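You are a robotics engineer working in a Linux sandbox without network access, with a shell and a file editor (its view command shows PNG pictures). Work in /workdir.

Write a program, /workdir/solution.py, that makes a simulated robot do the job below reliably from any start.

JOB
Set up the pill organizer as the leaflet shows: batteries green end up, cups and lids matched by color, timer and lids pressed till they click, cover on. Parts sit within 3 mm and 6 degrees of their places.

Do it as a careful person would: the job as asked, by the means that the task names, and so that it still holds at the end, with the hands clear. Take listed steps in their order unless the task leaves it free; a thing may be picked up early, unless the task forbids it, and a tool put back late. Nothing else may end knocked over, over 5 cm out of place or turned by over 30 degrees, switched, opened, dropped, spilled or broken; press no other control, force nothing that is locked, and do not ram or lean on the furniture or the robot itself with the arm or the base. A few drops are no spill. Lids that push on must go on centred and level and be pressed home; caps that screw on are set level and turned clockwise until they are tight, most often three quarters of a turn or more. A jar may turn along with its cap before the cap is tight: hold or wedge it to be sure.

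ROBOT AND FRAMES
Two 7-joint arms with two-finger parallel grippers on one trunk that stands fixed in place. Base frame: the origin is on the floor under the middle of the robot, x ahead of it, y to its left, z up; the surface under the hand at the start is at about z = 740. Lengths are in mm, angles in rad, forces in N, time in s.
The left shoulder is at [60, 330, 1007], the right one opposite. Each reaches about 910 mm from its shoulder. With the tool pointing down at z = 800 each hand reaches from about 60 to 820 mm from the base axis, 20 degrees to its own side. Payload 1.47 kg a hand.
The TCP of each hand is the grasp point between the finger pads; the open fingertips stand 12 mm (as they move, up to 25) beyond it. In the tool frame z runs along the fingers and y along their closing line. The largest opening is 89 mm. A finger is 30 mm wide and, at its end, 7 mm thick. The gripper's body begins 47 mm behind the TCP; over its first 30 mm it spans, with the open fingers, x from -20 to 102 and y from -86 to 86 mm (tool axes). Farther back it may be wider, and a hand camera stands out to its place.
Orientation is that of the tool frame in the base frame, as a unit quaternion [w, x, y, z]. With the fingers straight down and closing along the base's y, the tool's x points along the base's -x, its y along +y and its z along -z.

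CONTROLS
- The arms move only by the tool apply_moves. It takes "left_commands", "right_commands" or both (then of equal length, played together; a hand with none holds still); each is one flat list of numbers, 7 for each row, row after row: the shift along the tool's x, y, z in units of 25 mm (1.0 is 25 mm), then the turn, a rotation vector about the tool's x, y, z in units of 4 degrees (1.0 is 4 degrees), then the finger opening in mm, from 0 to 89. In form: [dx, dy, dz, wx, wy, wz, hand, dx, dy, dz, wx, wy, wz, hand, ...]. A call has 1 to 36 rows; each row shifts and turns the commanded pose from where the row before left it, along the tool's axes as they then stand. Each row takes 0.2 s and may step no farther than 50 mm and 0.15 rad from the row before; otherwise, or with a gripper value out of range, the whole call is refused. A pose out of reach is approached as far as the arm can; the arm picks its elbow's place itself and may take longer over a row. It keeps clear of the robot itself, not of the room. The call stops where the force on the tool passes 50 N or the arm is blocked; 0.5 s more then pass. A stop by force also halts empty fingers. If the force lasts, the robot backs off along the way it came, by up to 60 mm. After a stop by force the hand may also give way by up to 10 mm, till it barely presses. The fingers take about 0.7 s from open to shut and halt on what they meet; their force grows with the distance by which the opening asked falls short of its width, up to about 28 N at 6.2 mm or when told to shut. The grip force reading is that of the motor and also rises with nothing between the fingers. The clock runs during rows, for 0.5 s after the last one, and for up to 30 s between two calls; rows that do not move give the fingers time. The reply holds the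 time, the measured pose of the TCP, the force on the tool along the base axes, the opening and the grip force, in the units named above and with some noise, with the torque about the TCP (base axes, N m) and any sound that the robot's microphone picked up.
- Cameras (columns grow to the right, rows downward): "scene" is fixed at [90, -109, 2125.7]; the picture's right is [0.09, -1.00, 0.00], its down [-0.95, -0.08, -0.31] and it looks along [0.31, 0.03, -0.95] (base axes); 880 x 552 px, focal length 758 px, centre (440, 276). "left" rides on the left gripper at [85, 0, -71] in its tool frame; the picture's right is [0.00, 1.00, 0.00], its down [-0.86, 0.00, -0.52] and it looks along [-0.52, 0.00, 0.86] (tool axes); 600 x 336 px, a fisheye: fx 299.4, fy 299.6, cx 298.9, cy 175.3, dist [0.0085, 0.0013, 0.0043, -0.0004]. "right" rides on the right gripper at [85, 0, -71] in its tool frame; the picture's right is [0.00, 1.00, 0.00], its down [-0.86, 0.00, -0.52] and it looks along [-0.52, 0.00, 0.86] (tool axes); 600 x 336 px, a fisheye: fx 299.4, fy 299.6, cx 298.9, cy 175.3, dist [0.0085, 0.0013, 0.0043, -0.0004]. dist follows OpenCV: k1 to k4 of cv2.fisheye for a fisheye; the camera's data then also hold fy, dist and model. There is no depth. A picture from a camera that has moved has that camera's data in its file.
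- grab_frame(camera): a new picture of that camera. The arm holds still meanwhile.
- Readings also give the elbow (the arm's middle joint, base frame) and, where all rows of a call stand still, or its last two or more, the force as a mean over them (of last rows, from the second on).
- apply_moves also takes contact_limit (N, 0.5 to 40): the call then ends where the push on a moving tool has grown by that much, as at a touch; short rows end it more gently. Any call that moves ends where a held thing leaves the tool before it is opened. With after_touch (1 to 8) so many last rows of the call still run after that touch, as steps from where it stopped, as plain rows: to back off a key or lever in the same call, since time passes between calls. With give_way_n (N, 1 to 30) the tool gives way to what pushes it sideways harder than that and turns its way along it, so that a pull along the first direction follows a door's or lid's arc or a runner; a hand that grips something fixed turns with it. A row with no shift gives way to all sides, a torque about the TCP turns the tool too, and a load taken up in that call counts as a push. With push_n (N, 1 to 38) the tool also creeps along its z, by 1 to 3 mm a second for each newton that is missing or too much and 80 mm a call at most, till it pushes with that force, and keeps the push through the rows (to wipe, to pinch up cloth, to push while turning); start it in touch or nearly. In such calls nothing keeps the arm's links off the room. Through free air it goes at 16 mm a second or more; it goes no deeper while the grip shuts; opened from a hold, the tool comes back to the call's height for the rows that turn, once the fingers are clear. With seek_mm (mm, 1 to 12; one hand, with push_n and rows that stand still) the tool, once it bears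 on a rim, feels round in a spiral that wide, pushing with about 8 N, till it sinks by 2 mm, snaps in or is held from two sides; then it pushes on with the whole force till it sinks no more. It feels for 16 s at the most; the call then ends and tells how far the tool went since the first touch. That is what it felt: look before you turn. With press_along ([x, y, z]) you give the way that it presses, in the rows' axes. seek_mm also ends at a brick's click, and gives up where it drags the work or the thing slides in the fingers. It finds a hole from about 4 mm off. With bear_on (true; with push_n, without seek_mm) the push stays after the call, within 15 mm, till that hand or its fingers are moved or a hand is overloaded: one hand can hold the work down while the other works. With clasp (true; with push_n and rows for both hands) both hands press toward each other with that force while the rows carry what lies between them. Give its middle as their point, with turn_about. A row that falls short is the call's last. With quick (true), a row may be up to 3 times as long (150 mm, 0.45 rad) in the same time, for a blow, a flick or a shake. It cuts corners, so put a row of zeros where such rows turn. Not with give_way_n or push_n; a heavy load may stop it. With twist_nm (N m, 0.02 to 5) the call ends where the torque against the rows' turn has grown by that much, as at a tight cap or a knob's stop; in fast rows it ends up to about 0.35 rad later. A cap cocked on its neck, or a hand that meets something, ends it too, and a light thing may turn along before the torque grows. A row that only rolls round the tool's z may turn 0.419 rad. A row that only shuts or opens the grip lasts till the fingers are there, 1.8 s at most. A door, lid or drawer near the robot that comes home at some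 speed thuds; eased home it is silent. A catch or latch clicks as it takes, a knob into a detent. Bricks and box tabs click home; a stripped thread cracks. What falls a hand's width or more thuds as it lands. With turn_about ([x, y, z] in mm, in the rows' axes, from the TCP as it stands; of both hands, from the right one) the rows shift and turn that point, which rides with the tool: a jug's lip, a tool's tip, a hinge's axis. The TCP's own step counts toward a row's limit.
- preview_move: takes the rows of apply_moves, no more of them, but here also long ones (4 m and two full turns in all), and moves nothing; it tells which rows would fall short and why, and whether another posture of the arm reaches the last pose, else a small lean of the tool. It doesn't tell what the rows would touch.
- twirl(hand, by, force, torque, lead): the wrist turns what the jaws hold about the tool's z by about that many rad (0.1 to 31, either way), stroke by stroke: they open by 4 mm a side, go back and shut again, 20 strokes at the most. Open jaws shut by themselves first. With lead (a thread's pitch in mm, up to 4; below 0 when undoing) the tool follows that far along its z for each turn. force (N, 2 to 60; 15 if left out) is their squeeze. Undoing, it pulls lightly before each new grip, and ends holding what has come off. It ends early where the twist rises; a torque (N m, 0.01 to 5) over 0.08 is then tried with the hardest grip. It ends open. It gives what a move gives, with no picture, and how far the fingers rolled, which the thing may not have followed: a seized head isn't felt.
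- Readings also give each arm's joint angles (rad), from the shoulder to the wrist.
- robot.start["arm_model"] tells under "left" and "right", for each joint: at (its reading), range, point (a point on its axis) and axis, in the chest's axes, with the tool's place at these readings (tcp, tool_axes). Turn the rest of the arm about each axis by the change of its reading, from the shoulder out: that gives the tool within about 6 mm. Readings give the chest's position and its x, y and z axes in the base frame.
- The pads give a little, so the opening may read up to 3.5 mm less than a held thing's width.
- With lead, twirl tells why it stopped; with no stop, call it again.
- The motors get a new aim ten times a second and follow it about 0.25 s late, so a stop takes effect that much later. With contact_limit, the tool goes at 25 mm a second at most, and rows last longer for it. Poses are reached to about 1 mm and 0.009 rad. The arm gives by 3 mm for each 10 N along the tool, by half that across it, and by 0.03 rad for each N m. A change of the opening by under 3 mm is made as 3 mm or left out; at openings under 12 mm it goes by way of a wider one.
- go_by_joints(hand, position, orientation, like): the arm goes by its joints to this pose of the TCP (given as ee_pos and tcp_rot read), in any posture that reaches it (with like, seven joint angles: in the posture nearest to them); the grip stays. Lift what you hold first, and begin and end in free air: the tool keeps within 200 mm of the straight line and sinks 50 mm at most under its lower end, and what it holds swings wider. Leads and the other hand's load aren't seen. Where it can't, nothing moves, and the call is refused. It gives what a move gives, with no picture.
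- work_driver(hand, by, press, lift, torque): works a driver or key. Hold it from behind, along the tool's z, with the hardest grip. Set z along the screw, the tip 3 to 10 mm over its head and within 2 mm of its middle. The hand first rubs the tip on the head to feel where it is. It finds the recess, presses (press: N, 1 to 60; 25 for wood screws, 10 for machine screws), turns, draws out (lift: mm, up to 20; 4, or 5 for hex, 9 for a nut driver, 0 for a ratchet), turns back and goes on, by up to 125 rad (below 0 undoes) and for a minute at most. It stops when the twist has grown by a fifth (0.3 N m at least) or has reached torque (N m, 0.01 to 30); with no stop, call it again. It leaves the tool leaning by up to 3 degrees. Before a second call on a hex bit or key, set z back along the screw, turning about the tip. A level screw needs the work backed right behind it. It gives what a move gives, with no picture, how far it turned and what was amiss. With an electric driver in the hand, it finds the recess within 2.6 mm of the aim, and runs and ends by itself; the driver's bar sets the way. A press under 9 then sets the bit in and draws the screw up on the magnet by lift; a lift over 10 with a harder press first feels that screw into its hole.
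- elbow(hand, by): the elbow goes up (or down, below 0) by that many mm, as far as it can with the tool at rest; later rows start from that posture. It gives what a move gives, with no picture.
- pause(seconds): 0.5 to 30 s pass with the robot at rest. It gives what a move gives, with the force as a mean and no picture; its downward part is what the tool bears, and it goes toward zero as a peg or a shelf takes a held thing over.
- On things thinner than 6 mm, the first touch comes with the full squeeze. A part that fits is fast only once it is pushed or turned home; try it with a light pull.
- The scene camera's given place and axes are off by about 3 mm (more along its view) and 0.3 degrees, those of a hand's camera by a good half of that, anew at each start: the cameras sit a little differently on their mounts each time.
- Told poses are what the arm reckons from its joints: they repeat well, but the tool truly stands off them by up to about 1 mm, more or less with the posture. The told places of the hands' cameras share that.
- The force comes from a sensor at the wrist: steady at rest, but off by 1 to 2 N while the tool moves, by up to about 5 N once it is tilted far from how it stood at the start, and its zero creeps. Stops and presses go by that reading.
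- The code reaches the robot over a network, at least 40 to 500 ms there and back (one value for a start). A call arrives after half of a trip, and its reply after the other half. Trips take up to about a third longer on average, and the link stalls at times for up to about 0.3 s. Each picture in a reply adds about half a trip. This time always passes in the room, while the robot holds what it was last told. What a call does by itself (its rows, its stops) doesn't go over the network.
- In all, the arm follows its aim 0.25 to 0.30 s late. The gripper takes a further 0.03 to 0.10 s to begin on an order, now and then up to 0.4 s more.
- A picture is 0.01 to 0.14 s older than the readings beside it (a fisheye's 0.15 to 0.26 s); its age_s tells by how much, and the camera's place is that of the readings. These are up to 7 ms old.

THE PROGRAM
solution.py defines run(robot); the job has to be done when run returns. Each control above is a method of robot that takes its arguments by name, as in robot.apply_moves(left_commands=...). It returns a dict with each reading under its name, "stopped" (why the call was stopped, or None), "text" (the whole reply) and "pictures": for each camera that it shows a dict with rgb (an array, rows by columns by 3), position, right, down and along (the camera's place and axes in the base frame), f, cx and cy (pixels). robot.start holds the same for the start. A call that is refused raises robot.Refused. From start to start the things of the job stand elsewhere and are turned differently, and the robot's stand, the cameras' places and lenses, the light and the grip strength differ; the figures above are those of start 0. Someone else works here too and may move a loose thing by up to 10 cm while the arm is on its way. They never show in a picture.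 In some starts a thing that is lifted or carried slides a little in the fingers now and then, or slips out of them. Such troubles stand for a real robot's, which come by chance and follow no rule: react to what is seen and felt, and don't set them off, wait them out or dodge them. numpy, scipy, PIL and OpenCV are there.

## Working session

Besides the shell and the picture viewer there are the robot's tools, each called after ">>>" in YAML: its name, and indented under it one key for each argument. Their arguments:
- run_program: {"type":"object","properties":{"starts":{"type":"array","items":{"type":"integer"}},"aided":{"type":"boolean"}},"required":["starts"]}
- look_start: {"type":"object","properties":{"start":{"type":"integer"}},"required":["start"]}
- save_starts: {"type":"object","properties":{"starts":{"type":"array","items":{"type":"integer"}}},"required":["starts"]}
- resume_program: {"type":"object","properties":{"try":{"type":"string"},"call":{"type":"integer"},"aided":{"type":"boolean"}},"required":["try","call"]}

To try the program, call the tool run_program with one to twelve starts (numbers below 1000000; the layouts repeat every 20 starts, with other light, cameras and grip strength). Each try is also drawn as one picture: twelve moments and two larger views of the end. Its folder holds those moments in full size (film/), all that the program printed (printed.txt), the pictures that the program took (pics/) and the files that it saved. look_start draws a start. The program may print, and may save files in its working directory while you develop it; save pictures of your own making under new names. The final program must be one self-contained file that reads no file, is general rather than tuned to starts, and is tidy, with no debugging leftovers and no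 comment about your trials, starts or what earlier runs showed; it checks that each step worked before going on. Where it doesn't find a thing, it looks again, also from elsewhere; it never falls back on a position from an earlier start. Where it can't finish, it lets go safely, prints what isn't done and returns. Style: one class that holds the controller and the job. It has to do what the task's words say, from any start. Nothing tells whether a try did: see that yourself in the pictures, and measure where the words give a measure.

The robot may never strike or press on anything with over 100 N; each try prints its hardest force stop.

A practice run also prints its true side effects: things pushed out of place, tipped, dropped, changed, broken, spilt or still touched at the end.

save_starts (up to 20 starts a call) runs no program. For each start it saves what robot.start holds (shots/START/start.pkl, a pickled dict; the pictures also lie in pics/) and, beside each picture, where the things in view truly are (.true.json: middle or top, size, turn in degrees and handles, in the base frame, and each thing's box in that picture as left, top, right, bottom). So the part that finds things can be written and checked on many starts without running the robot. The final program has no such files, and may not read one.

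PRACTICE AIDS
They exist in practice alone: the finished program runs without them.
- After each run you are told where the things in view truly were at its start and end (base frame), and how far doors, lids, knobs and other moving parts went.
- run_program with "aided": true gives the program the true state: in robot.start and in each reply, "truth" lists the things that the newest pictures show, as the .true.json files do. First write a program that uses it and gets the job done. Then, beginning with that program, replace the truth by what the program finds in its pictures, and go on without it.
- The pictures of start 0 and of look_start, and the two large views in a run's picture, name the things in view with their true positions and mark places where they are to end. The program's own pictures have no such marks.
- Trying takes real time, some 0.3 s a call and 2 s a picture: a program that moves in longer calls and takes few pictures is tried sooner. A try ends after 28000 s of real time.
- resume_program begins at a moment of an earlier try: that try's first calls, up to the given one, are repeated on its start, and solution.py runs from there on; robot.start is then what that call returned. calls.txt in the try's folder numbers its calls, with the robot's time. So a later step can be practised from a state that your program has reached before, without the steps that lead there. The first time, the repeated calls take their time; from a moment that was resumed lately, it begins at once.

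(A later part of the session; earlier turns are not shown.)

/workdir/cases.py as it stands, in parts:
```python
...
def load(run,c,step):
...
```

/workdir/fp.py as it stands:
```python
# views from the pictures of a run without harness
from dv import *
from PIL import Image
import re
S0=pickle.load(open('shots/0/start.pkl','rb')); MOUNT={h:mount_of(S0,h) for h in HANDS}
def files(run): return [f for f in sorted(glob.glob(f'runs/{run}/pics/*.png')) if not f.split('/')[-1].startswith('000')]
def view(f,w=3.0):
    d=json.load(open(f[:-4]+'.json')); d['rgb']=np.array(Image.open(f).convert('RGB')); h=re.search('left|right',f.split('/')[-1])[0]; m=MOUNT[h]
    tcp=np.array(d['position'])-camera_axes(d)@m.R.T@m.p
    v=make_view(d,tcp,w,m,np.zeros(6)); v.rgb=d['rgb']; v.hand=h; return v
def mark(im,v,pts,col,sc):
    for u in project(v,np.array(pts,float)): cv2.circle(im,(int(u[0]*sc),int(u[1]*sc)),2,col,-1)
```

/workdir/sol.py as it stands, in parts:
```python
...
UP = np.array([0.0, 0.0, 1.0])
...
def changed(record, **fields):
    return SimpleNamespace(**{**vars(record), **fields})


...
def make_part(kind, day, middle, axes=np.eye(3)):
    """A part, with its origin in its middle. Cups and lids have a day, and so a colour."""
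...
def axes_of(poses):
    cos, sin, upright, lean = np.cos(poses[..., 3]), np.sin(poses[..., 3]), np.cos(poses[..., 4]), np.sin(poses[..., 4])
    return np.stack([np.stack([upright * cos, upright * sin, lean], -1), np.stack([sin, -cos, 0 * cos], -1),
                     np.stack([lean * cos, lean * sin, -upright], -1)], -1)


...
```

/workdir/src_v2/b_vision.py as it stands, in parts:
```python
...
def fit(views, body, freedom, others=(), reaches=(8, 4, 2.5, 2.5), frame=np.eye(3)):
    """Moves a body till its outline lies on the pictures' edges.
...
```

View /workdir/v/c36.png

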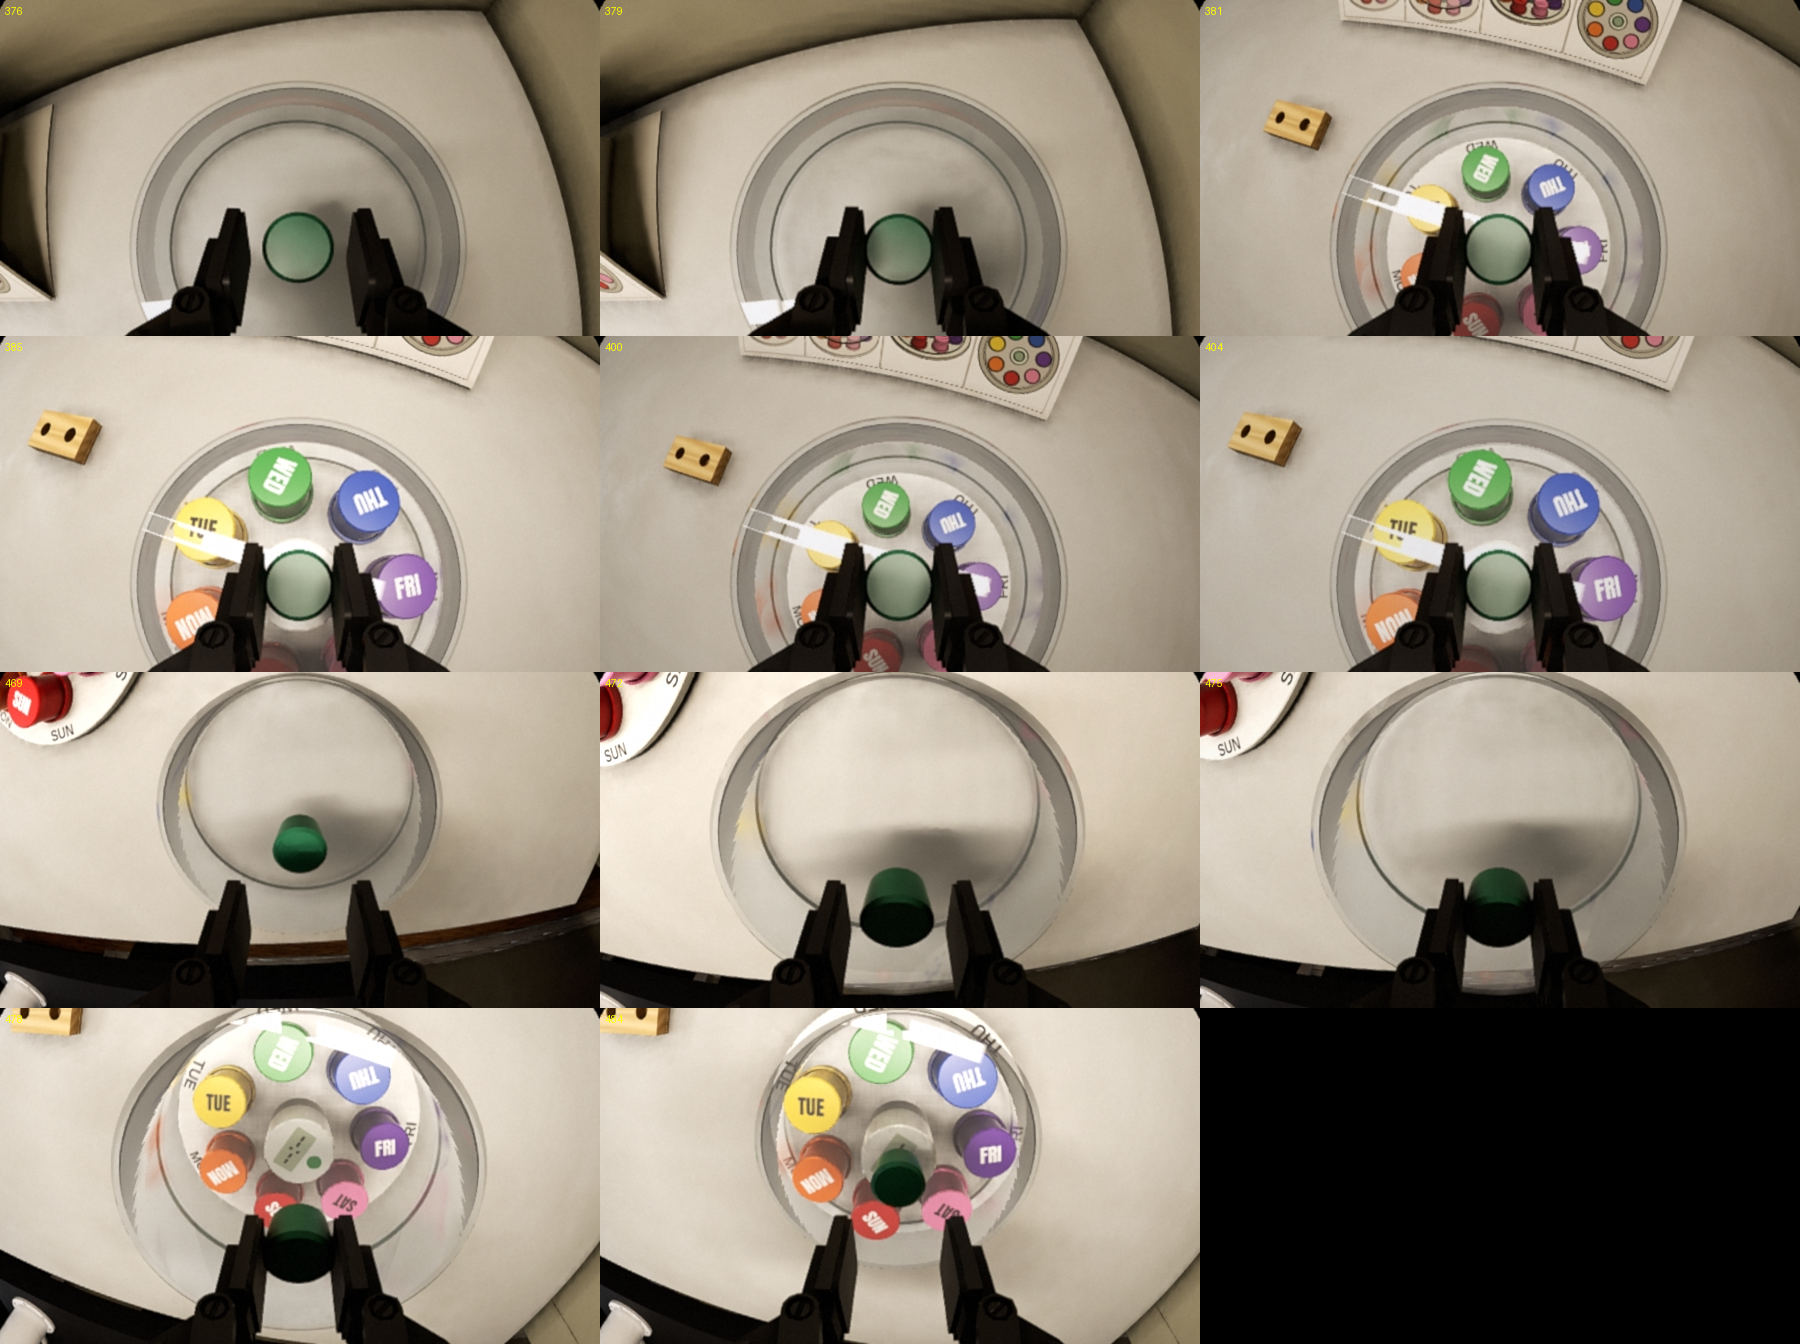

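```bash
cd /workdir && cat src/a_head.py; grep -n "cover" src/b_vision.py src/c_find.py src/d_plan.py | head -40; cat runs/024_start36/pics/385_right.json
```

```text
"""Sets up the pill organizer: batteries, timer, cups, lids and cover, in the leaflet's order.

Everything is found in the hand cameras' pictures by fitting the outlines of the parts, which
are all stacks of round pieces. Lengths are in mm, angles in rad and hues in degrees.
"""
import colorsys
import functools
import itertools
from types import SimpleNamespace

import cv2
import numpy as np
from scipy.optimize import linear_sum_assignment
from scipy.spatial.transform import Rotation

HANDS = ("left", "right")
UP = np.array([0.0, 0.0, 1.0])
TABLE = 740.0

# The days' colours, clockwise round the base: name, hue, half the range of hues, saturation, value.
DAYS = (("red", 2, 13, 0.9, 0.65), ("orange", 23, 15, 0.9, 0.8), ("yellow", 50, 19, 0.85, 0.8),
        ("green", 114, 24, 0.85, 0.5), ("blue", 229, 20, 0.85, 0.6), ("purple", 272, 25, 0.8, 0.55),
        ("pink", 328, 26, 0.5, 0.85))
LIME = ("lime", 82, 20, 0.7, 0.6)
TEAL = ("teal", 146, 28, 0.65, 0.45)
DOT = ("dot", 138, 38, 0.65, 0.45)
WHITE, GREY, METAL, BLACK = ((level,) * 3 for level in (0.9, 0.7, 0.5, 0.12))

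# Each kind of part: its radius and height, the radius where it is gripped, how far below its top the
# fingers reach, the height of its underside over the base's plate once it is in place, how far above
# that it meets the rim that it has to pass, and the lean from which it surely falls back upright.
KINDS = {
    "battery": SimpleNamespace(radius=7.0, height=50.5, grip=7.0, bite=12.0, seat=0.0, entry=30.0, lean=0.1),
    "timer": SimpleNamespace(radius=24.4, height=35.0, grip=24.2, bite=16.0, seat=22.0, entry=29.0, lean=0.6),
    "cup": SimpleNamespace(radius=19.0, height=30.0, grip=19.0, bite=14.0, seat=0.0, entry=7.0, lean=0.6),
    "lid": SimpleNamespace(radius=20.0, height=14.0, grip=20.0, bite=8.0, seat=24.0, entry=7.0, lean=1.15),
    "cover": SimpleNamespace(radius=93.5, height=88.0, grip=13.7, bite=14.0, seat=0.0, entry=58.0, lean=0.3),
}
BY_DAY, CLICKING = ("cup", "lid"), ("timer", "lid")
PLATE_RADIUS, PLATE_HEIGHT, RING_CIRCLE, TUBE_OFFSET, DOT_OFFSET = 107.5, 14.0, 66.0, 10.0, 12.5
LEAFLET_WIDTH, LEAFLET_HEIGHT, LEAFLET_LEAN = 420.0, 300.0, np.radians(29)


# ---------------------------------------------------------------------------------- shapes

def turned(vector):
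    return Rotation.from_rotvec(vector).as_matrix()


def unit(vectors):
    return vectors / (np.linalg.norm(vectors, axis=-1, keepdims=True) + 1e-12)


def changed(record, **fields):
    return SimpleNamespace(**{**vars(record), **fields})


def paint(colour):
    return colorsys.hsv_to_rgb(colour[1] / 360, colour[3], colour[4])


def piece(outer, low, high, rgb, inner=0.0, x=0.0, y=0.0):
    """A solid or hollow cylinder along the z axis of the body that it belongs to."""
    return [x, y, outer, inner, low, high, *rgb]


def make_part(kind, day, middle, axes=np.eye(3)):
    """A part, with its origin in its middle. Cups and lids have a day, and so a colour."""
    if kind == "battery":
        pieces = [piece(6.9, -25.2, 10, BLACK), piece(7.1, 10, 23.6, paint(LIME)), piece(7, 23.6, 23.8, METAL)]
    elif kind == "timer":
        pieces = [piece(24.4, -16.8, 15.9, WHITE), piece(5, 15.9, 16.2, paint(DOT), x=DOT_OFFSET)]
    elif kind == "cup":
        pieces = [piece(18.8, -14.2, 15, paint(DAYS[day]))]
    elif kind == "lid":
        pieces = [piece(19.75, -2.1, 5.8, paint(DAYS[day])), piece(15.5, -7, -2.1, paint(DAYS[day]))]
    else:
        pieces = [piece(14.2, 23, 41.9, paint(TEAL))]
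    return SimpleNamespace(kind=kind, day=day, pieces=np.array(pieces), p=np.array(middle, float), R=axes)


def suits(part, step):
    return part.kind == step[0] and (part.kind not in BY_DAY or part.day == step[1])


def stands(part):
    return part.R[2, 2] > 0.98 and abs(part.p[2] - TABLE - KINDS[part.kind].height / 2) < 3


def settled(part):
    """The part, with its height and lean made exact if it rests on the table with either of its ends."""
    middle = TABLE + KINDS[part.kind].height / 2
    if not stands(part) and (part.R[2, 2] > -0.98 or not -6 < part.p[2] - middle < 3):
        return part
    way = np.sign(part.R[2, 2])
    return changed(part, p=np.array([*part.p[:2], middle]),
                   R=turned(UP * np.arctan2(part.R[1, 0], part.R[0, 0])) * [1, way, way])


def seat_offset(kind, index):
    """Where a part's middle belongs, in the frame of the base: x points to the first day."""
    z = KINDS[kind].seat + KINDS[kind].height / 2
    if kind in BY_DAY:
        angle = -2 * np.pi * index / len(DAYS)
        return np.array([RING_CIRCLE * np.cos(angle), RING_CIRCLE * np.sin(angle), z])
    return np.array([0.0, TUBE_OFFSET * (1 - 2 * index) if kind == "battery" else 0.0, z])


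def part_in_seat(base, step):
    """The part of a step (kind, index) where it belongs, less the timer's dot, which may be anywhere."""
    part = make_part(*step, base.p + base.R @ seat_offset(*step), base.R)
    return changed(part, pieces=part.pieces[:1 if part.kind == "timer" else None])


def make_base(p, axes, seated):
    """The base, with its origin on its plate, and the parts of the steps that are done."""
    pieces = [piece(PLATE_RADIUS, -PLATE_HEIGHT, 0, WHITE), piece(24.3, 0, 22, BLACK), piece(21, 22, 30, BLACK)]
    for day, colour in enumerate(DAYS):
        x, y, _ = seat_offset("cup", day)
        pieces.append(piece(22.4, 0, 7, paint(colour), 19.55, x, y))
    for step in seated:
        part = part_in_seat(SimpleNamespace(p=np.zeros(3), R=np.eye(3)), step)
        pieces.extend(part.pieces + np.r_[part.p[:2], 0, 0, part.p[2], part.p[2], 0, 0, 0])
    return SimpleNamespace(kind="base", pieces=np.array(pieces), p=p, R=axes)


def fingertip(opening):
    """How far the fingertips stand beyond the TCP."""
    return np.sqrt(55.0 ** 2 - (opening / 2 - 9) ** 2) - 30.04


def box_surface(xs, ys, zs, spacing):
    grids = [np.linspace(a, b, int(np.ceil(abs(b - a) / spacing)) + 1) for a, b in (xs, ys, zs)]
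    points = np.stack(np.meshgrid(*grids, indexing="ij"), -1)
    inside = np.zeros(points.shape[:3], bool)
    inside[1:-1, 1:-1, 1:-1] = True
    return points[~inside]


def finger_boxes(opening, margin=0.0):
    """Points on the boxes that hold the two fingers, in the tool frame."""
    tip, half = fingertip(opening), opening / 2
    steps = ((0, 20, 7), (20, 40, 12), (40, 53, 19), (53, 68, 33))
    return [box_surface((-15 - margin, 15 + margin), (side * (half - margin), side * (half + thick + margin)),
                        (tip - far, tip - near + margin), 7)
            for near, far, thick in steps for side in (-1, 1)]

src/c_find.py:110:            yield [make_part("cover", None, (*place[:2], TABLE + 44))]
src/d_plan.py:92:    elif abs(skew) > 0.93 and part.kind != "cover":
src/d_plan.py:137:    if body.kind == "cover":
src/d_plan.py:138:        pieces = np.vstack([pieces, piece(KINDS["cover"].radius, -44, 24, GREY)])
{"position": [647.8, -165.3, 962.5], "right": [0.2723, -0.9622, -0.0033], "down": [-0.9365, -0.2642, -0.2309], "along": [0.2212, 0.0659, -0.973], "f": 299.4, "cx": 298.9, "cy": 175.3, "fy": 299.6, "dist": [0.0085, 0.0013, 0.0043, -0.0004], "model": "fisheye", "age_s": 0.17}
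```

```bash
cd /workdir && cat src/d_plan.py; grep -l "does not go into" runs/*/printed.txt; ls runs | grep -E "start(16|36|56)$"
```

```text
# ---------------------------------------------------------------------------------- the hand's poses
# A pose is (x, y, z, yaw, tilt). The fingers always close along a level line; the camera's side of
# the hand faces the yaw, and the tilt swings the fingers towards that side.

YAWS = np.radians(np.arange(-130, 131, 10.0))
TILTS = np.radians(np.arange(-20, 56, 5.0))
ALL_TILTS = np.radians(np.arange(-35, 66, 5.0))
CRUISE = TABLE + 150
HOVER = 55.0

# The wrist's joint is a ball behind the TCP and off the tool's axis, to whichever side the arm puts it.
WRIST_BEHIND, WRIST_ASIDE, WRIST_RADIUS = 247.0, 76.0, 78.0
WRIST_PLACES = np.array([turned(UP * k * np.pi / 8) @ [WRIST_ASIDE, 0, -WRIST_BEHIND] for k in range(16)])


def axes_of(poses):
    cos, sin, upright, lean = np.cos(poses[..., 3]), np.sin(poses[..., 3]), np.cos(poses[..., 4]), np.sin(poses[..., 4])
    return np.stack([np.stack([upright * cos, upright * sin, lean], -1), np.stack([sin, -cos, 0 * cos], -1),
                     np.stack([lean * cos, lean * sin, -upright], -1)], -1)


def forward_of(pose):
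    return np.array([np.cos(pose[3]), np.sin(pose[3]), 0.0])


def shifted(poses, by):
    return poses + np.pad(by, (0, 2))


def between(start, end, step=30.0):
    """Poses from one to another, one for each row, setting out and arriving gently."""
    count = int(np.ceil(max(np.linalg.norm((end - start)[:3]) / step, np.linalg.norm((end - start)[3:]) / 0.088)))
    count = max(count, 3) if np.abs(end - start).max() > 0.002 else 1
    return start + (end - start) * (1 - np.cos(np.pi * np.arange(1, count + 1) / count))[:, None] / 2


def round_about(start, end, centre, radius):
    """Corners that lead from one pose round a circle to just outside of another pose."""
    first, last = (complex(*(pose[:2] - centre[:2])) for pose in (start, end))
    sweep = np.angle(last * first.conjugate())
    shares = np.linspace(0, 1, int(abs(sweep) / 0.7) + 2)[1:]
    places = np.interp(shares, [0, 1], [max(abs(first), radius), radius]) * np.exp(1j * (np.angle(first) + sweep * shares))
    corners = start + shares[:, None] * (end - start)
    corners[:, :2] = centre[:2] + np.stack([places.real, places.imag], 1)
    return list(corners)


@functools.lru_cache(200)
def hand_points(opening):
    """Points on the fingers, the gripper's body, its camera and the wrist, in the tool frame."""
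    span = max(opening / 2 + 42, 55)
    boxes = [((-22, 22), (-span, span), (-77, -45)), ((-38, 38), (-55, 55), (-150, -60)),
             ((-62, -38), (-25, 25), (-122, -76)), ((38, 113), (-22, 22), (-102, -60))]
    angles = np.arange(16) * np.pi / 8
    wrist = [(60 * np.cos(angle), 60 * np.sin(angle), z) for angle in angles for z in (-150, -200, -250, -300)]
    return np.vstack([*finger_boxes(opening), *(box_surface(*box, 16) for box in boxes), wrist])


def load_points(held):
    """Points on both ends of a held part, in the tool frame."""
    kind = KINDS[held.kind]
    angles = np.linspace(0, 2 * np.pi, int(12 + kind.radius / 2), endpoint=False)
    circle = np.stack([np.cos(angles), np.sin(angles), 0 * angles], 1)
    ends = np.vstack([kind.radius * circle - kind.height / 2 * UP, kind.grip * circle + kind.height / 2 * UP])
    return held.p + ends @ held.R.T


def tips_at(width, tilt):
    """The point between the fingertips, towards their lower corner, that grips are laid out from."""
    return np.array([-np.clip(20 * np.sin(tilt), -10, 10), 0, fingertip(width)])


def grip_on(part, tilt):
    """An upright part as it will lie in the tool frame when a hand with this tilt takes it."""
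    kind, axes = KINDS[part.kind], axes_of(np.array([0, 0, 0, 0, tilt]))
    return changed(part, p=tips_at(2 * kind.grip, tilt) - (kind.height / 2 - kind.bite) * UP @ axes, R=axes.T,
                   width=2 * kind.grip)


def any_grips_on(part, yaw):
    """The ways to take a part that lies anyhow, by its sides or by its ends, with a hand at this yaw.

    Each has a cost, the hand's pose, the opening to come down with and the part in the tool frame.
    """
    kind, axis = KINDS[part.kind], part.R[:, 2]
    closing = axes_of(np.array([0, 0, 0, yaw, 0]))[:, 1]
    skew, (low, high) = closing @ axis, (part.pieces[0, 4], part.pieces[:, 5].max())
    if abs(skew) < 0.36:
        width, aligned, error = 2 * kind.grip, unit(axis - skew * closing), abs(skew)
        contacts = np.arange(low + 0.5, high, 1.0)[:, None] * aligned
    elif abs(skew) > 0.93 and part.kind != "cover":
        width, aligned, error = kind.height, np.sign(skew) * closing, np.sqrt(1 - min(skew ** 2, 1))
        contacts = np.arange(5 - kind.grip, kind.grip, 1.0)[:, None] * UP
    else:
        return
    middle = (low + high) / 2
    opening = 2 * kind.grip * np.sqrt(1 - min(skew ** 2, 1)) + (high - low) * abs(skew) + 9
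    for tilt, ahead, depth in itertools.product(ALL_TILTS[:-1], (-16, -8, 0, 8, 16), (-12, -6, -1, 2, 4, 7, 11)):
        pose = np.array([0, 0, 0, yaw, tilt])
        axes, tips = axes_of(pose), tips_at(width, tilt)
        pose[:3] = part.p + middle * axis + ahead * forward_of(pose) - depth * UP - axes @ tips
        centre = (part.p + middle * (axis - aligned) - pose[:3]) @ axes
        x, _, z = (centre + contacts @ axes).T
        hold = np.clip(np.minimum(15 - np.abs(x), np.minimum(tips[2] - z, z - tips[2] + 35)) / 4, 0, 1).sum()
        if hold > 3:
            turn = Rotation.align_vectors([aligned @ axes], [UP])[0].as_matrix()
            yield (6 / hold) ** 2 + (error / 0.2) ** 2, pose, opening, changed(part, p=centre, R=turn, width=width)


def ways_down(held):
    """For each tilt, the cost of letting go of a part with it on the table, and the TCP's height for that.

    It is best left upright or leaning so little that it rights itself, and next best on its side.
    Leaning farther than that, it may end upside down.
    """
    kind, ups = KINDS[held.kind], np.stack([np.sin(ALL_TILTS), 0 * ALL_TILTS, -np.cos(ALL_TILTS)])
    lean = np.arccos(np.clip(held.R[:, 2] @ ups, -1, 1))
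    below = -(load_points(held) @ ups).min(0)
    height = np.max([below, 2 - (hand_points(held.width) @ ups).min(0), 6 + WRIST_RADIUS - (WRIST_PLACES @ ups).min(0)], 0)
    fall = height - below
    rights = (lean < kind.lean) & (fall < 22 * kind.lean)
    sideways = 14 + ((lean - np.pi / 2) / 0.45) ** 2 + 12 * (lean > np.radians(93))
    return np.where(rights, 3 * (lean / kind.lean) ** 2, sideways) + fall / 6, height


def holding_at(held, middle, yaw, tilt):
    """The poses in which the hand holds a part with its middle at this place."""
    poses = np.stack(np.broadcast_arrays(0.0, 0.0, 0.0, yaw, tilt), -1)
    poses[..., :3] = middle - axes_of(poses) @ held.p
    return poses


def columns_of(body):
    """The upright cylinders (x, y, outer and inner radius, top) that a body takes up."""
    pieces = body.pieces
    if body.kind == "cover":
        pieces = np.vstack([pieces, piece(KINDS["cover"].radius, -44, 24, GREY)])
    middles = body.p + np.column_stack([pieces[:, :2], pieces[:, 4:6].mean(1)]) @ body.R.T
    half, lean = (pieces[:, 5] - pieces[:, 4]) / 2, np.hypot(*body.R[:2, 2])
    return np.column_stack([middles[:, :2], pieces[:, 2] + lean * half, pieces[:, 3],
                            middles[:, 2] + half * abs(body.R[2, 2]) + lean * pieces[:, 2]])


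def beside_columns(points, columns):
    """How far each point is, on the level, from each column."""
    distance = np.hypot(points[:, :1] - columns[:, 0], points[:, 1:2] - columns[:, 1])
    return np.maximum(distance - columns[:, 2], np.where(columns[:, 3] > 0, columns[:, 3], -np.inf) - distance)


def distance_to(columns, points, most):
    """How near points come to the columns, if that is nearer than some distance."""
    points = points[points[:, 2] < columns[:, 4].max() + most]
    if not len(points):
        return most
    middle = points[:, :2].mean(0)
    extent = np.linalg.norm(points[:, :2] - middle, axis=1).max()
    near = columns[np.hypot(*(columns[:, :2] - middle).T) < columns[:, 2] + extent + most]
    points = points[points[:, 2] < near[:, 4].max(initial=0) + most]
    across, above = beside_columns(points, near), points[:, 2:] - near[:, 4]
    return np.where((across > 0) & (above > 0), np.hypot(across, above), np.maximum(across, above)).min(initial=most)


def clearance(poses, points, columns, barriers):
    """For each pose, how far points of the tool frame and the wrist's joint stay from the things on the table."""
    clouds, wrists = (poses[:, None, :3] + local @ axes_of(poses).swapaxes(1, 2) for local in (points, WRIST_PLACES))
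    return np.min([*(outside(faces, clouds).min(1) for faces in barriers),
                   3 * (clouds[..., 2].min(1) - TABLE), wrists[..., 2].min(1) - TABLE - WRIST_RADIUS,
                   [distance_to(columns, cloud, 30) for cloud in clouds],
                   [distance_to(columns, wrist, 30 + WRIST_RADIUS) - WRIST_RADIUS for wrist in wrists]], 0)


def crowding(gaps, wanted=9.0):
    return np.where(gaps < 0.5, np.inf, (np.maximum(wanted - gaps, 0) / 3) ** 2)

runs/011_start1/printed.txt
runs/011_start10/printed.txt
runs/011_start11/printed.txt
runs/011_start13/printed.txt
runs/011_start2/printed.txt
runs/011_start3/printed.txt
runs/011_start4/printed.txt
runs/011_start6/printed.txt
runs/011_start7/printed.txt
runs/011_start8/printed.txt
runs/011_start9/printed.txt
runs/013_start13/printed.txt
runs/013_start2/printed.txt
runs/013_start8/printed.txt
runs/013_start9/printed.txt
runs/024_start36/printed.txt
runs/024_start56/printed.txt
007_start16
008_start16
010_start16
021_start16
022_start16
023_start36
024_start36
024_start56
```

```bash
cd /workdir && sed -n 1,200p src/b_vision.py; cat > t41.py <<'E'
from fp import *
import sys
for run in ('024_start36','024_start56'):
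    fs=[f for f in files(run) if 'right' in f]
    for f in fs[-34:]:
        d=json.load(open(f[:-4]+'.json'))
        if d['along'][0]>0.1: print(f,d['position'],d['along'])
E
python3 t41.py
```

```text
# ---------------------------------------------------------------------------------- pictures

def camera_axes(picture):
    u, _, v = np.linalg.svd(np.array([picture["right"], picture["down"], picture["along"]], float).T)
    return u @ v


def make_view(picture, tcp, opening, mount, correction):
    """A white-balanced fisheye picture with the poses of its camera and of the tool."""
    rgb = np.asarray(picture["rgb"], np.float32) / 255
    sample = rgb[::3, ::3].reshape(-1, 3)
    high, low = sample.max(1), sample.min(1)
    neutral = sample[(high > 0.35) & (high < 0.96) & (high - low < 0.25 * high)]
    if len(neutral) > 100:
        rgb = rgb / np.median(neutral / neutral.mean(1, keepdims=True), 0)
    axes = camera_axes(picture)
    tool = SimpleNamespace(p=np.array(tcp, float), R=axes @ mount.R.T)
    view = SimpleNamespace(p=tool.p + tool.R @ mount.p, R=axes, tool=tool, k=np.array(picture["dist"]),
                           f=np.array([picture["f"], picture["fy"]]), c=np.array([picture["cx"], picture["cy"]]),
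                           tones=tones(rgb).astype(np.float32),
                           hsv=cv2.cvtColor(cv2.GaussianBlur(rgb, (0, 0), 0.8), cv2.COLOR_RGB2HSV))
    view = remounted(view, correction)
    usable = np.zeros(rgb.shape[:2], np.uint8)
    cv2.circle(usable, (int(view.c[0]), int(view.c[1])), int(1.07 * view.f[0]), 1, -1)
    usable[:3] = usable[-3:] = usable[:, :3] = usable[:, -3:] = 0
    for box in finger_boxes(opening, 1.5):
        corners = project(view, tool.p + box @ tool.R.T)
        cv2.fillConvexPoly(usable, cv2.convexHull(np.round(corners).astype(np.int32)), 0)
    view.usable = usable > 0
    return view


def remounted(view, correction):
    """The view with its camera shifted and turned on its mount."""
    return changed(view, p=view.p + view.R @ correction[:3], R=view.R @ turned(correction[3:]))


def tones(rgb):
    """Brightness and two colour differences, which count more than it does."""
    return np.asarray(rgb) @ np.array([[0.33, 1.0, 0.58], [0.45, -1.0, 0.58], [0.22, 0.0, -1.16]])


def lens(view, angle):
    square = angle * angle
    return 1 + square * (view.k[0] + square * (view.k[1] + square * (view.k[2] + square * view.k[3])))


def project(view, points):
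    local = (points - view.p) @ view.R
    across = np.hypot(local[..., 0], local[..., 1]) + 1e-9
    angle = np.arctan2(across, local[..., 2])
    return local[..., :2] * (angle * lens(view, np.minimum(angle, 1.5)) / across)[..., None] * view.f + view.c


def rays(view, pixels):
    offset = (pixels - view.c) / view.f
    radius = np.hypot(offset[..., :1], offset[..., 1:]) + 1e-9
    angle = radius
    for _ in range(4):
        angle = radius / lens(view, np.minimum(angle, 1.5))
    return np.concatenate([offset * np.sin(angle) / radius, np.cos(angle)], -1) @ view.R.T


def at_height(view, pixels, z):
    """The points of a level plane that these pixels show."""
    directions = rays(view, pixels)
    return view.p + directions * (z - view.p[2]) / np.minimum(directions[..., 2:], -1e-3)


def sample(image, pixels):
    return cv2.remap(image.astype(np.float32, copy=False), pixels.astype(np.float32), None, cv2.INTER_LINEAR)


def is_usable(view, pixels):
    columns, rows = np.round(pixels[..., 0]).astype(int), np.round(pixels[..., 1]).astype(int)
    return view.usable[rows.clip(0, view.usable.shape[0] - 1), columns.clip(0, view.usable.shape[1] - 1)]


def hue_gap(a, b):
    return (a - b + 180) % 360 - 180


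def colourful(view, floor=0.22):
    saturation, value = view.hsv[..., 1], view.hsv[..., 2]
    return view.usable & (saturation * value > floor * (value + 0.12))


def coloured(view, colour):
    return colourful(view) & (np.abs(hue_gap(view.hsv[..., 0], colour[1])) < colour[2])


# ---------------------------------------------------------------------------------- outline fitting

def depths(origins, directions, body):
    """How far each ray goes till it meets each piece of a body; infinitely far where it misses."""
    x, y, outer, inner, low, high = body.pieces[:, :6].T
    start, (dx, dy, dz) = ((np.atleast_2d(vectors) @ body.R).T[:, :, None] for vectors in (origins - body.p, directions))
    flat = dx * dx + dy * dy + 1e-12
    nearest = (dx * (x - start[0]) + dy * (y - start[1])) / flat
    miss = ((x - start[0]) ** 2 + (y - start[1]) ** 2) / flat - nearest ** 2
    wall, bore = (np.sqrt(np.maximum(radius ** 2 / flat - miss, 0)) for radius in (outer, inner))
    first, second = (low - start[2]) / (dz + 1e-12), (high - start[2]) / (dz + 1e-12)
    enter = np.maximum(nearest - wall, np.minimum(first, second))
    leave = np.minimum(nearest + wall, np.maximum(first, second))
    enter = np.where(np.abs(enter - nearest) < bore, nearest + bore, enter)
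    return np.where((enter < leave) & (enter > 0), enter, np.inf)


def first_hit(origin, directions, bodies):
    """For each ray the number of the piece that it meets first, counted through all bodies, or -1."""
    reach = np.hstack([depths(origin, directions, body) for body in bodies])
    return np.where(np.isfinite(reach.min(1)), reach.argmin(1), -1)


def palette_of(bodies):
    """The colours of the bodies' pieces, with the table's at the end."""
    return np.vstack([body.pieces[:, 6:] for body in bodies] + [GREY])


def outline(view, body, others=()):
    """The visible points of a body's outline, their normals in the picture and the change of tone there."""
    eye = (view.p - body.p) @ body.R
    points, tangents, owners = [], [], []
    for number, (x, y, outer, inner, low, high) in enumerate(body.pieces[:, :6]):
        for radius, z in itertools.product((outer, inner) if inner else (outer,), (low, high)):
            angles = np.linspace(0, 2 * np.pi, int(np.clip(2.5 * radius, 24, 100)), endpoint=False)
            cos, sin = np.cos(angles), np.sin(angles)
            points.append(np.stack([x + radius * cos, y + radius * sin, np.full_like(cos, z)], 1))
            tangents.append(np.stack([-sin, cos, 0 * cos], 1))
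            owners.append(np.full(len(cos), number))
        distance, heights = np.hypot(eye[0] - x, eye[1] - y), np.arange(low + 2, high - 1, 2.5)
        for side in (-1, 1) if distance > 1.2 * outer else ():
            angle = np.arctan2(eye[1] - y, eye[0] - x) + side * np.arccos(outer / distance)
            points.append([x + outer * np.cos(angle), y + outer * np.sin(angle), 0] + heights[:, None] * UP)
            tangents.append(np.tile(UP, (len(heights), 1)))
            owners.append(np.full(len(heights), number))
    points, tangents, owners = np.vstack(points), np.vstack(tangents), np.concatenate(owners)
    pixels = project(view, body.p + points @ body.R.T)
    normals = unit(project(view, body.p + (points + 0.1 * tangents) @ body.R.T) - pixels)[:, ::-1] * [1, -1]
    keep = np.flatnonzero(is_usable(view, pixels + 2 * normals) & is_usable(view, pixels - 2 * normals))
    bodies = [body, *others]

    def beside(step):
        return first_hit(view.p, rays(view, pixels[keep] + step * normals[keep]), bodies)

    behind, ahead = beside(-0.15), beside(0.15)
    edge = (behind != ahead) & ((behind == owners[keep]) | (ahead == owners[keep]))
    keep, behind, ahead = keep[edge], behind[edge], ahead[edge]
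    palette = tones(palette_of(bodies))
    change = palette[ahead] - palette[behind]
    clear = (beside(-2) == behind) & (beside(2) == ahead) & (np.linalg.norm(change, axis=1) > 0.1)
    return SimpleNamespace(points=points[keep[clear]], normals=normals[keep[clear]], change=change[clear])


def find_edges(view, pixels, edge, reach):
    """How far along its normal each point's edge lies in the picture, and its strength for the light there."""
    steps = np.arange(-reach - 1, reach + 1.01, 0.25)
    line = pixels[:, None] + edge.normals[:, None] * steps[:, None]
    profile, steps = sample(view.tones, line), steps[4:-4]
    slope = (profile[:, 8:] - profile[:, :-8]) * unit(edge.change)[:, None]
    brightness = np.where(np.abs(edge.change[:, :1]) < 0.3, np.abs(slope[..., 0]), slope[..., 0])
    response = (brightness + slope[..., 1] + slope[..., 2]) * is_usable(view, line[:, 4:-4])
    best = (response * (1 - 0.3 * np.abs(steps) / reach)).argmax(1)
    strength = response[np.arange(len(best)), best]
    weight = np.maximum(response - 0.6 * strength[:, None], 0) * (np.abs(steps - steps[best][:, None]) < 1.6)
    light = np.minimum(profile[..., 0].mean(1) * 1.5 + 0.15, 1)
    return (weight * steps).sum(1) / (weight.sum(1) + 1e-9), strength / light


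def support(views, body, others=(), within=1.3):
    """The share of a body's outline that the pictures show where it should be, and its point count."""
    found = total = 0
    for view in views:
        edge = outline(view, body, others)
        if len(edge.points):
            offset, strength = find_edges(view, project(view, body.p + edge.points @ body.R.T), edge, within + 2)
            found += np.sum((np.abs(offset) < within) & (strength > 0.045))
            total += len(offset)
    return found / (total + 8), total


def fit(views, body, freedom, others=(), reaches=(8, 4, 2.5, 2.5), frame=np.eye(3)):
    """Moves a body till its outline lies on the pictures' edges.

    freedom tells how far it may be off along and round the three axes of frame, and may go on
    with the same for the camera's mount. The result carries its score and the mount's correction.
    """
    freedom = np.pad(np.array(freedom, float), (0, 12 - len(freedom)))
    free, values = freedom > 0, np.zeros(np.count_nonzero(freedom))

    def posed(values):
        change = np.zeros(12)
        change[free] = values * freedom[free]
        return changed(body, p=body.p + frame @ change[:3], R=turned(frame @ change[3:6]) @ body.R,
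                       correction=change[6:])

    def pixels_of(view, moved, edge):
        return project(remounted(view, moved.correction) if free[6] else view, moved.p + edge.points @ moved.R.T)

runs/024_start36/pics/373_right.png [889.3, -506.4, 1004.3] [0.2301, -0.0478, -0.972]
runs/024_start36/pics/376_right.png [887.7, -507.9, 948.3] [0.2297, -0.0476, -0.9721]
runs/024_start36/pics/379_right.png [888.4, -508.5, 963.5] [0.2289, -0.0473, -0.9723]
runs/024_start36/pics/381_right.png [646.4, -163.9, 1029.5] [0.2292, 0.063, -0.9714]
runs/024_start36/pics/385_right.png [647.8, -165.3, 962.5] [0.2212, 0.0659, -0.973]
runs/024_start36/pics/400_right.png [648.0, -163.6, 1029.0] [0.2218, 0.0632, -0.9731]
runs/024_start36/pics/404_right.png [647.1, -165.3, 962.6] [0.2315, 0.0665, -0.9706]
runs/024_start36/pics/419_right.png [647.8, -164.4, 1028.7] [0.2198, 0.0637, -0.9735]
runs/024_start36/pics/423_right.png [647.8, -165.1, 962.3] [0.2284, 0.0659, -0.9714]
runs/024_start36/pics/466_right.png [647.5, -379.5, 1110.0] [0.1587, 0.0051, -0.9873]
runs/024_start56/pics/531_right.png [890.8, -508.2, 1005.1] [0.2353, -0.0514, -0.9706]
runs/024_start56/pics/534_right.png [887.5, -507.9, 949.0] [0.235, -0.0533, -0.9705]
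runs/024_start56/pics/537_right.png [887.7, -507.5, 963.8] [0.2338, -0.053, -0.9708]
runs/024_start56/pics/539_right.png [645.1, -166.1, 1032.1] [0.2276, 0.0661, -0.9715]
runs/024_start56/pics/543_right.png [645.0, -165.3, 963.2] [0.2368, 0.0668, -0.9693]
runs/024_start56/pics/557_right.png [645.3, -165.7, 1029.9] [0.2292, 0.064, -0.9712]
runs/024_start56/pics/562_right.png [646.0, -164.7, 963.2] [0.2293, 0.0645, -0.9712]
runs/024_start56/pics/576_right.png [645.2, -164.8, 1029.9] [0.2318, 0.0625, -0.9708]
runs/024_start56/pics/580_right.png [644.9, -165.2, 963.2] [0.2358, 0.0646, -0.9697]
runs/024_start56/pics/621_right.png [650.2, -380.2, 1109.8] [0.1545, 0.0073, -0.988]
```

```bash
cd /workdir && sed -n 200,240p src/b_vision.py; cat > t42.py <<'E'
from fp import *
def gauge(held, view, freedom=(0.25,0.5,1.2)):
    tool=view.tool; R=tool.R
    yaw=np.arctan2(R[0,1],-R[1,1]); frame=axes_of(np.array([0,0,0,yaw,0]))
    options=[]
    for slide in (0,-4,4,-8,8,-12,12):
        part=changed(held,p=tool.p+tool.R@held.p+UP*slide,R=tool.R@held.R)
        p0=tool.p+tool.R@held.p
        part=fit([view],part,(*freedom,0,0,0),[],(6,3,2.5),frame)
        options.append((part.score-(0.12+abs(slide)/200 if slide else 0),part))
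        print('    slide',slide,'score %.2f'%part.score,part.count,'d',(part.p-p0)@frame)
        if part.score>0.7 and not slide: break
    part=max(options,key=lambda o:o[0])[1]
    print('  ->',part.p)
    return changed(part,p=(part.p-tool.p)@tool.R,R=tool.R.T@part.R)
for run,ns in (('024_start36',(373,376,379,381,385,400,404,419,423)),('024_start56',(531,534,537,539,543,557,562))):
    V=[view(f'runs/{run}/pics/{n}_right.png',43 if i<2 else 26) for i,n in enumerate(ns)]
    part=make_part('cover',None,(889,-508,784))
    seen=fit(V[:1],part,(5,5,0),[],(12,6,3)); print(seen.p,seen.score)
    seen=fit(V[:2],seen,(2,2,.5),[],(5,3,2.5)); print(seen.p,seen.score)
    tool=V[1].tool
    held=changed(part,p=(seen.p-tool.p)@tool.R*[1,0,1],R=tool.R.T@seen.R)
    held=gauge(held,V[2],(1,1,0))
    for v in V[3:]: held=gauge(held,v)
E
python3 t42.py
```

```text
    for reach in reaches:
        moved, seen = posed(values), []
        for view in views:
            edge = outline(remounted(view, moved.correction), moved, others)
            if len(edge.points) >= 6:
                seen.append((view, edge))
        if not seen:
            break
        nudged = [posed(values + nudge) for nudge in 0.01 * np.eye(len(values))]
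        offsets, weights, slopes = [], [], []
        for view, edge in seen:
            pixels = pixels_of(view, moved, edge)
            offset, strength = find_edges(view, pixels, edge, reach)
            offsets.append(offset)
            weights.append(np.clip(strength / 0.2, 0, 1) ** 2)
            slopes.append([((pixels_of(view, other, edge) - pixels) * edge.normals).sum(1) / 0.01 for other in nudged])
        offsets, weights, slopes = np.concatenate(offsets), np.concatenate(weights), np.hstack(slopes)
        step = np.zeros(len(values))
        for tolerance in np.geomspace(reach, reach / 5, 8):
            weighted = slopes * weights / (1 + ((offsets - step @ slopes) / tolerance) ** 2)
            step = np.linalg.solve(weighted @ slopes.T + np.eye(len(values)), weighted @ offsets - values)
        values = values + step
    moved = posed(values)
    moved.score, moved.count = support([remounted(view, moved.correction) for view in views], moved, others)
    return moved

[ 887.84 -506.97  784.  ] 0.813953488372093
[ 887.64 -507.13  784.87] 0.8974358974358975
    slide 0 score 0.68 17 d [-0.73 -0.17  0.  ]
    slide -4 score 0.36 17 d [-0.16 -0.16  4.  ]
    slide 4 score 0.67 16 d [-0.76 -0.3  -4.  ]
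    slide -8 score 0.37 19 d [ 0.4  -0.16  8.  ]
    slide 8 score 0.33 16 d [-0.28 -0.57 -8.  ]
    slide -12 score 0.36 20 d [ 0.84 -0.12 12.  ]
    slide 12 score 0.33 16 d [  0.52  -0.14 -12.  ]
  -> [ 887.4  -507.93  800.07]
    slide 0 score 0.68 17 d [-0.11 -0.   -1.13]
    slide -4 score 0.36 17 d [0.08 0.02 2.46]
    slide 4 score 0.68 17 d [-0.09 -0.04 -2.77]
    slide -8 score 0.00 19 d [0.05 0.02 6.98]
    slide 8 score 0.38 16 d [ 0.04 -0.19 -6.2 ]
    slide -12 score 0.00 19 d [ 0.12  0.21 11.23]
    slide 12 score 0.00 16 d [ -0.    -0.14 -10.75]
  -> [ 645.91 -164.18  867.19]
    slide 0 score 0.68 17 d [-0.04 -0.01 -0.4 ]
    slide -4 score 0.68 17 d [ 0.   -0.01  2.09]
    slide 4 score 0.68 17 d [-0.   -0.01 -2.17]
    slide -8 score 0.00 17 d [0.06 0.01 7.05]
    slide 8 score 0.04 16 d [-0.   -0.21 -6.48]
    slide -12 score 0.00 19 d [-0.01  0.29 11.08]
    slide 12 score 0.00 16 d [  0.03  -0.15 -10.69]
  -> [ 645.96 -165.15  800.6 ]
    slide 0 score 0.68 17 d [ 0.01 -0.   -0.27]
    slide -4 score 0.68 17 d [0.01 0.02 2.04]
    slide 4 score 0.68 17 d [ 0.02 -0.01 -2.07]
    slide -8 score 0.00 17 d [ 0.05 -0.01  7.05]
    slide 8 score 0.04 16 d [-0.03 -0.19 -6.55]
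    slide -12 score 0.00 19 d [-0.01  0.28 11.05]
    slide 12 score 0.00 16 d [ -0.23  -0.25 -10.94]
  -> [ 646.26 -163.88  867.37]
    slide 0 score 0.68 17 d [-0.03 -0.01  0.04]
    slide -4 score 0.68 17 d [-0.    0.    2.08]
    slide 4 score 0.68 17 d [-0.01 -0.02 -1.97]
    slide -8 score 0.00 17 d [0.06 0.   6.96]
    slide 8 score 0.00 16 d [ 0.   -0.17 -6.64]
    slide -12 score 0.00 20 d [ 0.   -0.05 11.19]
    slide 12 score 0.00 16 d [  0.02  -0.26 -10.68]
  -> [ 646.93 -165.    800.93]
    slide 0 score 0.68 17 d [ 0.02  0.01 -0.04]
    slide -4 score 0.68 17 d [0.01 0.01 2.06]
    slide 4 score 0.68 17 d [ 0.03  0.01 -1.98]
    slide -8 score 0.00 17 d [ 0.05 -0.01  6.99]
    slide 8 score 0.04 16 d [-0.03 -0.19 -6.59]
    slide -12 score 0.00 18 d [-0.01  0.29 11.04]
    slide 12 score 0.00 16 d [ -0.3   -0.19 -10.97]
  -> [ 645.69 -164.51  867.08]
    slide 0 score 0.68 17 d [-0.03 -0.01  0.04]
    slide -4 score 0.68 17 d [-0.01 -0.    2.08]
    slide 4 score 0.68 17 d [-0.01 -0.02 -1.95]
    slide -8 score 0.00 17 d [0.06 0.   6.95]
    slide 8 score 0.00 16 d [-0.   -0.17 -6.65]
    slide -12 score 0.00 20 d [ 0.   -0.05 11.19]
    slide 12 score 0.00 16 d [ -0.03  -0.24 -10.71]
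  -> [ 647.09 -164.84  800.63]
[ 888.43 -506.01  784.  ] 0.20930232558139536
[ 888.36 -506.6   784.31] 0.3974358974358974
    slide 0 score 0.24 17 d [ 0.03 -0.27  0.  ]
    slide -4 score 0.19 18 d [0.13 0.32 4.  ]
    slide 4 score 0.40 17 d [ 0.03 -1.05 -4.  ]
    slide -8 score 0.15 19 d [0.06 0.79 8.  ]
    slide 8 score 0.68 17 d [ 0.02 -1.82 -8.  ]
    slide -12 score 0.15 19 d [ 0.02  1.26 12.  ]
    slide 12 score 0.46 16 d [ -0.16  -2.26 -12.  ]
  -> [ 888.39 -506.09  807.11]
    slide 0 score 0.68 17 d [-0.01 -0.1  -0.09]
    slide -4 score 0.69 18 d [-0.02  0.11  1.99]
    slide 4 score 0.68 17 d [-0.03 -0.3  -2.03]
    slide -8 score 0.23 18 d [0.   0.56 6.58]
    slide 8 score 0.25 16 d [-0.01 -0.82 -6.35]
    slide -12 score 0.00 18 d [-0.03  0.51 10.98]
    slide 12 score 0.00 16 d [ -0.02  -0.95 -10.73]
  -> [ 644.44 -164.06  875.51]
    slide 0 score 0.68 17 d [-0.03 -0.02  0.16]
    slide -4 score 0.69 18 d [-0.01  0.16  1.99]
    slide 4 score 0.68 17 d [-0.06 -0.27 -2.  ]
    slide -8 score 0.23 18 d [-0.    0.59  6.5 ]
    slide 8 score 0.25 16 d [-0.02 -0.81 -6.37]
    slide -12 score 0.00 18 d [-0.06  0.48 11.04]
    slide 12 score 0.04 16 d [  0.09  -0.92 -10.76]
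  -> [ 645.8  -163.13  806.45]
    slide 0 score 0.68 17 d [ 0.01  0.02 -0.05]
    slide -4 score 0.69 18 d [-0.    0.19  1.91]
    slide 4 score 0.68 17 d [-0.01 -0.24 -2.13]
    slide -8 score 0.19 18 d [-0.    0.58  6.57]
    slide 8 score 0.29 16 d [-0.01 -0.77 -6.37]
    slide -12 score 0.00 18 d [-0.03  0.39 11.08]
    slide 12 score 0.00 16 d [ -0.06  -0.95 -10.72]
  -> [ 644.86 -163.93  873.19]
    slide 0 score 0.68 17 d [-0.02 -0.02  0.11]
    slide -4 score 0.69 18 d [-0.02  0.15  1.98]
    slide 4 score 0.68 17 d [-0.05 -0.26 -2.03]
    slide -8 score 0.23 18 d [-0.01  0.58  6.53]
    slide 8 score 0.25 16 d [-0.01 -0.79 -6.38]
    slide -12 score 0.00 18 d [-0.02  0.44 11.04]
    slide 12 score 0.00 16 d [ -0.    -0.95 -10.74]
  -> [ 645.56 -162.85  806.39]
```

```bash
cd /workdir && cat runs/024_start48/printed.txt; awk '$4=="go_by_joints"||$4=="elbow"{printf "%s:%s ",$1,$4}' runs/024_start48/calls.txt; echo; python3 - <<'E'
import glob,json
for f in sorted(glob.glob('runs/024_start48/pics/*.json')):
    d=json.load(open(f)); n=f.split('/')[-1]
    if int(n[:3])>300 : print(n[:-5],[round(x) for x in d['position']],end=' | ')
E
echo; cat slips.py | head -30; cat x_stats.py | head -30
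```

```text
red lid: it slipped out of the fingers
blue lid: it did not click
The organizer is set up.
2:go_by_joints 4:go_by_joints 23:elbow 31:elbow 39:elbow 40:elbow 72:elbow 167:elbow 183:elbow 200:elbow 213:elbow 242:elbow 259:elbow 276:elbow 294:elbow 311:elbow 360:elbow 366:elbow 383:elbow 400:elbow 
302_right [811, -110, 917] | 305_right [812, -110, 861] | 308_right [812, -110, 876] | 310_right [599, 112, 949] | 316_right [595, 147, 954] | 320_right [608, -152, 916] | 323_right [608, -152, 861] | 326_right [608, -152, 876] | 328_right [677, 119, 949] | 335_right [703, 144, 953] | 339_right [497, -264, 928] | 342_right [495, -262, 873] | 345_right [495, -262, 888] | 347_right [714, 63, 958] | 353_right [748, 66, 965] | 356_right [750, -154, 916] | 360_right [752, -155, 862] | 363_right [752, -156, 876] | 365_right [733, 12, 952] | 372_right [772, 16, 957] | 379_left [477, 300, 1080] | 381_left [540, 99, 1102] | 383_left [581, 370, 1104] | 385_left [650, 240, 1109] | 389_right [477, -261, 1079] | 391_right [542, -129, 1104] | 393_right [581, -359, 1102] | 395_right [649, -240, 1110] | 399_left [702, 8, 978] | 401_left [615, 47, 972] | 403_left [624, -48, 971] | 405_left [691, 129, 935] | 415_right [566, -7, 903] | 418_right [566, -7, 848] | 421_right [566, -7, 863] | 423_right [669, 12, 906] | 429_right [678, 46, 940] | 433_right [532, -90, 896] | 436_right [533, -92, 840] | 439_right [533, -91, 855] | 441_right [648, 8, 898] | 447_right [677, 25, 933] | 450_right [866, -356, 990] | 453_right [861, -358, 936] | 456_right [861, -358, 950] | 458_right [691, 64, 1021] | 465_right [690, 63, 1005] | 
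from rec import *
import sys
num=lambda s:np.array(re.findall(r'-?\d+\.?\d*',s),float)
ims=[]
for f in sorted(glob.glob('runs/011_*/log.txt'))+['runs/010_start16/log.txt']:
    run=f.split('/')[1]; L=open(f).read().split('\n'); R=None
    for i,l in enumerate(L):
        if '. apply' in l and 'held thing left' in l:
            c=int(re.search(r'#(\d+)',l)[1]); pos=num(re.search(r'\[(.*?)\]',l)[1]); step=[x for x in L[:i] if '> fit_part' in x][-1].split('((')[1]
            pk=[x for x in L[:i] if '> pick' in x][-1]; t0=float([x for x in L[:i] if '> place' in x][-1].split()[0])
            print(run,c,step,pos,'dt %.1f'%(float(l.split()[0])-t0),[x.split()[3] for x in L[:i] if ' > ' in x][-1])
            R=R or Rec(run); vs=[R.view(k) for k in R.pics if k>c][:8]; q=np.r_[pos[:2],750]
            v=min(vs,key=lambda v:np.linalg.norm(project(v,q)-v.c)+np.linalg.norm(v.p-q)/2+1000*(not is_usable(v,project(v,q))))
            im=draw(v,[],sc=1.6,crop=(q,100)); cv2.drawMarker(im,(160,160),(255,255,0),0,10); cv2.putText(im,run[9:]+' '+step,(4,16),0,0.55,(255,0,0),2); ims.append(im)
montage(ims,3)
def DEV(robot):
    job = OrganizerJob(robot); job.prepare(); undone = []
    for step in STEPS:
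        for attempt in range(2):
            try:
                if attempt:
                    job.clear_hands(); job.survey(attempt - 1)
                job.fit_part(step); break
            except RuntimeError as trouble:
                print(name_of(*step), str(trouble)[:80])
        else:
            undone.append(step); job.clear_hands()
    job.clear_hands()
    for hand in HANDS: job.park(hand)
    print('undone', undone)
```

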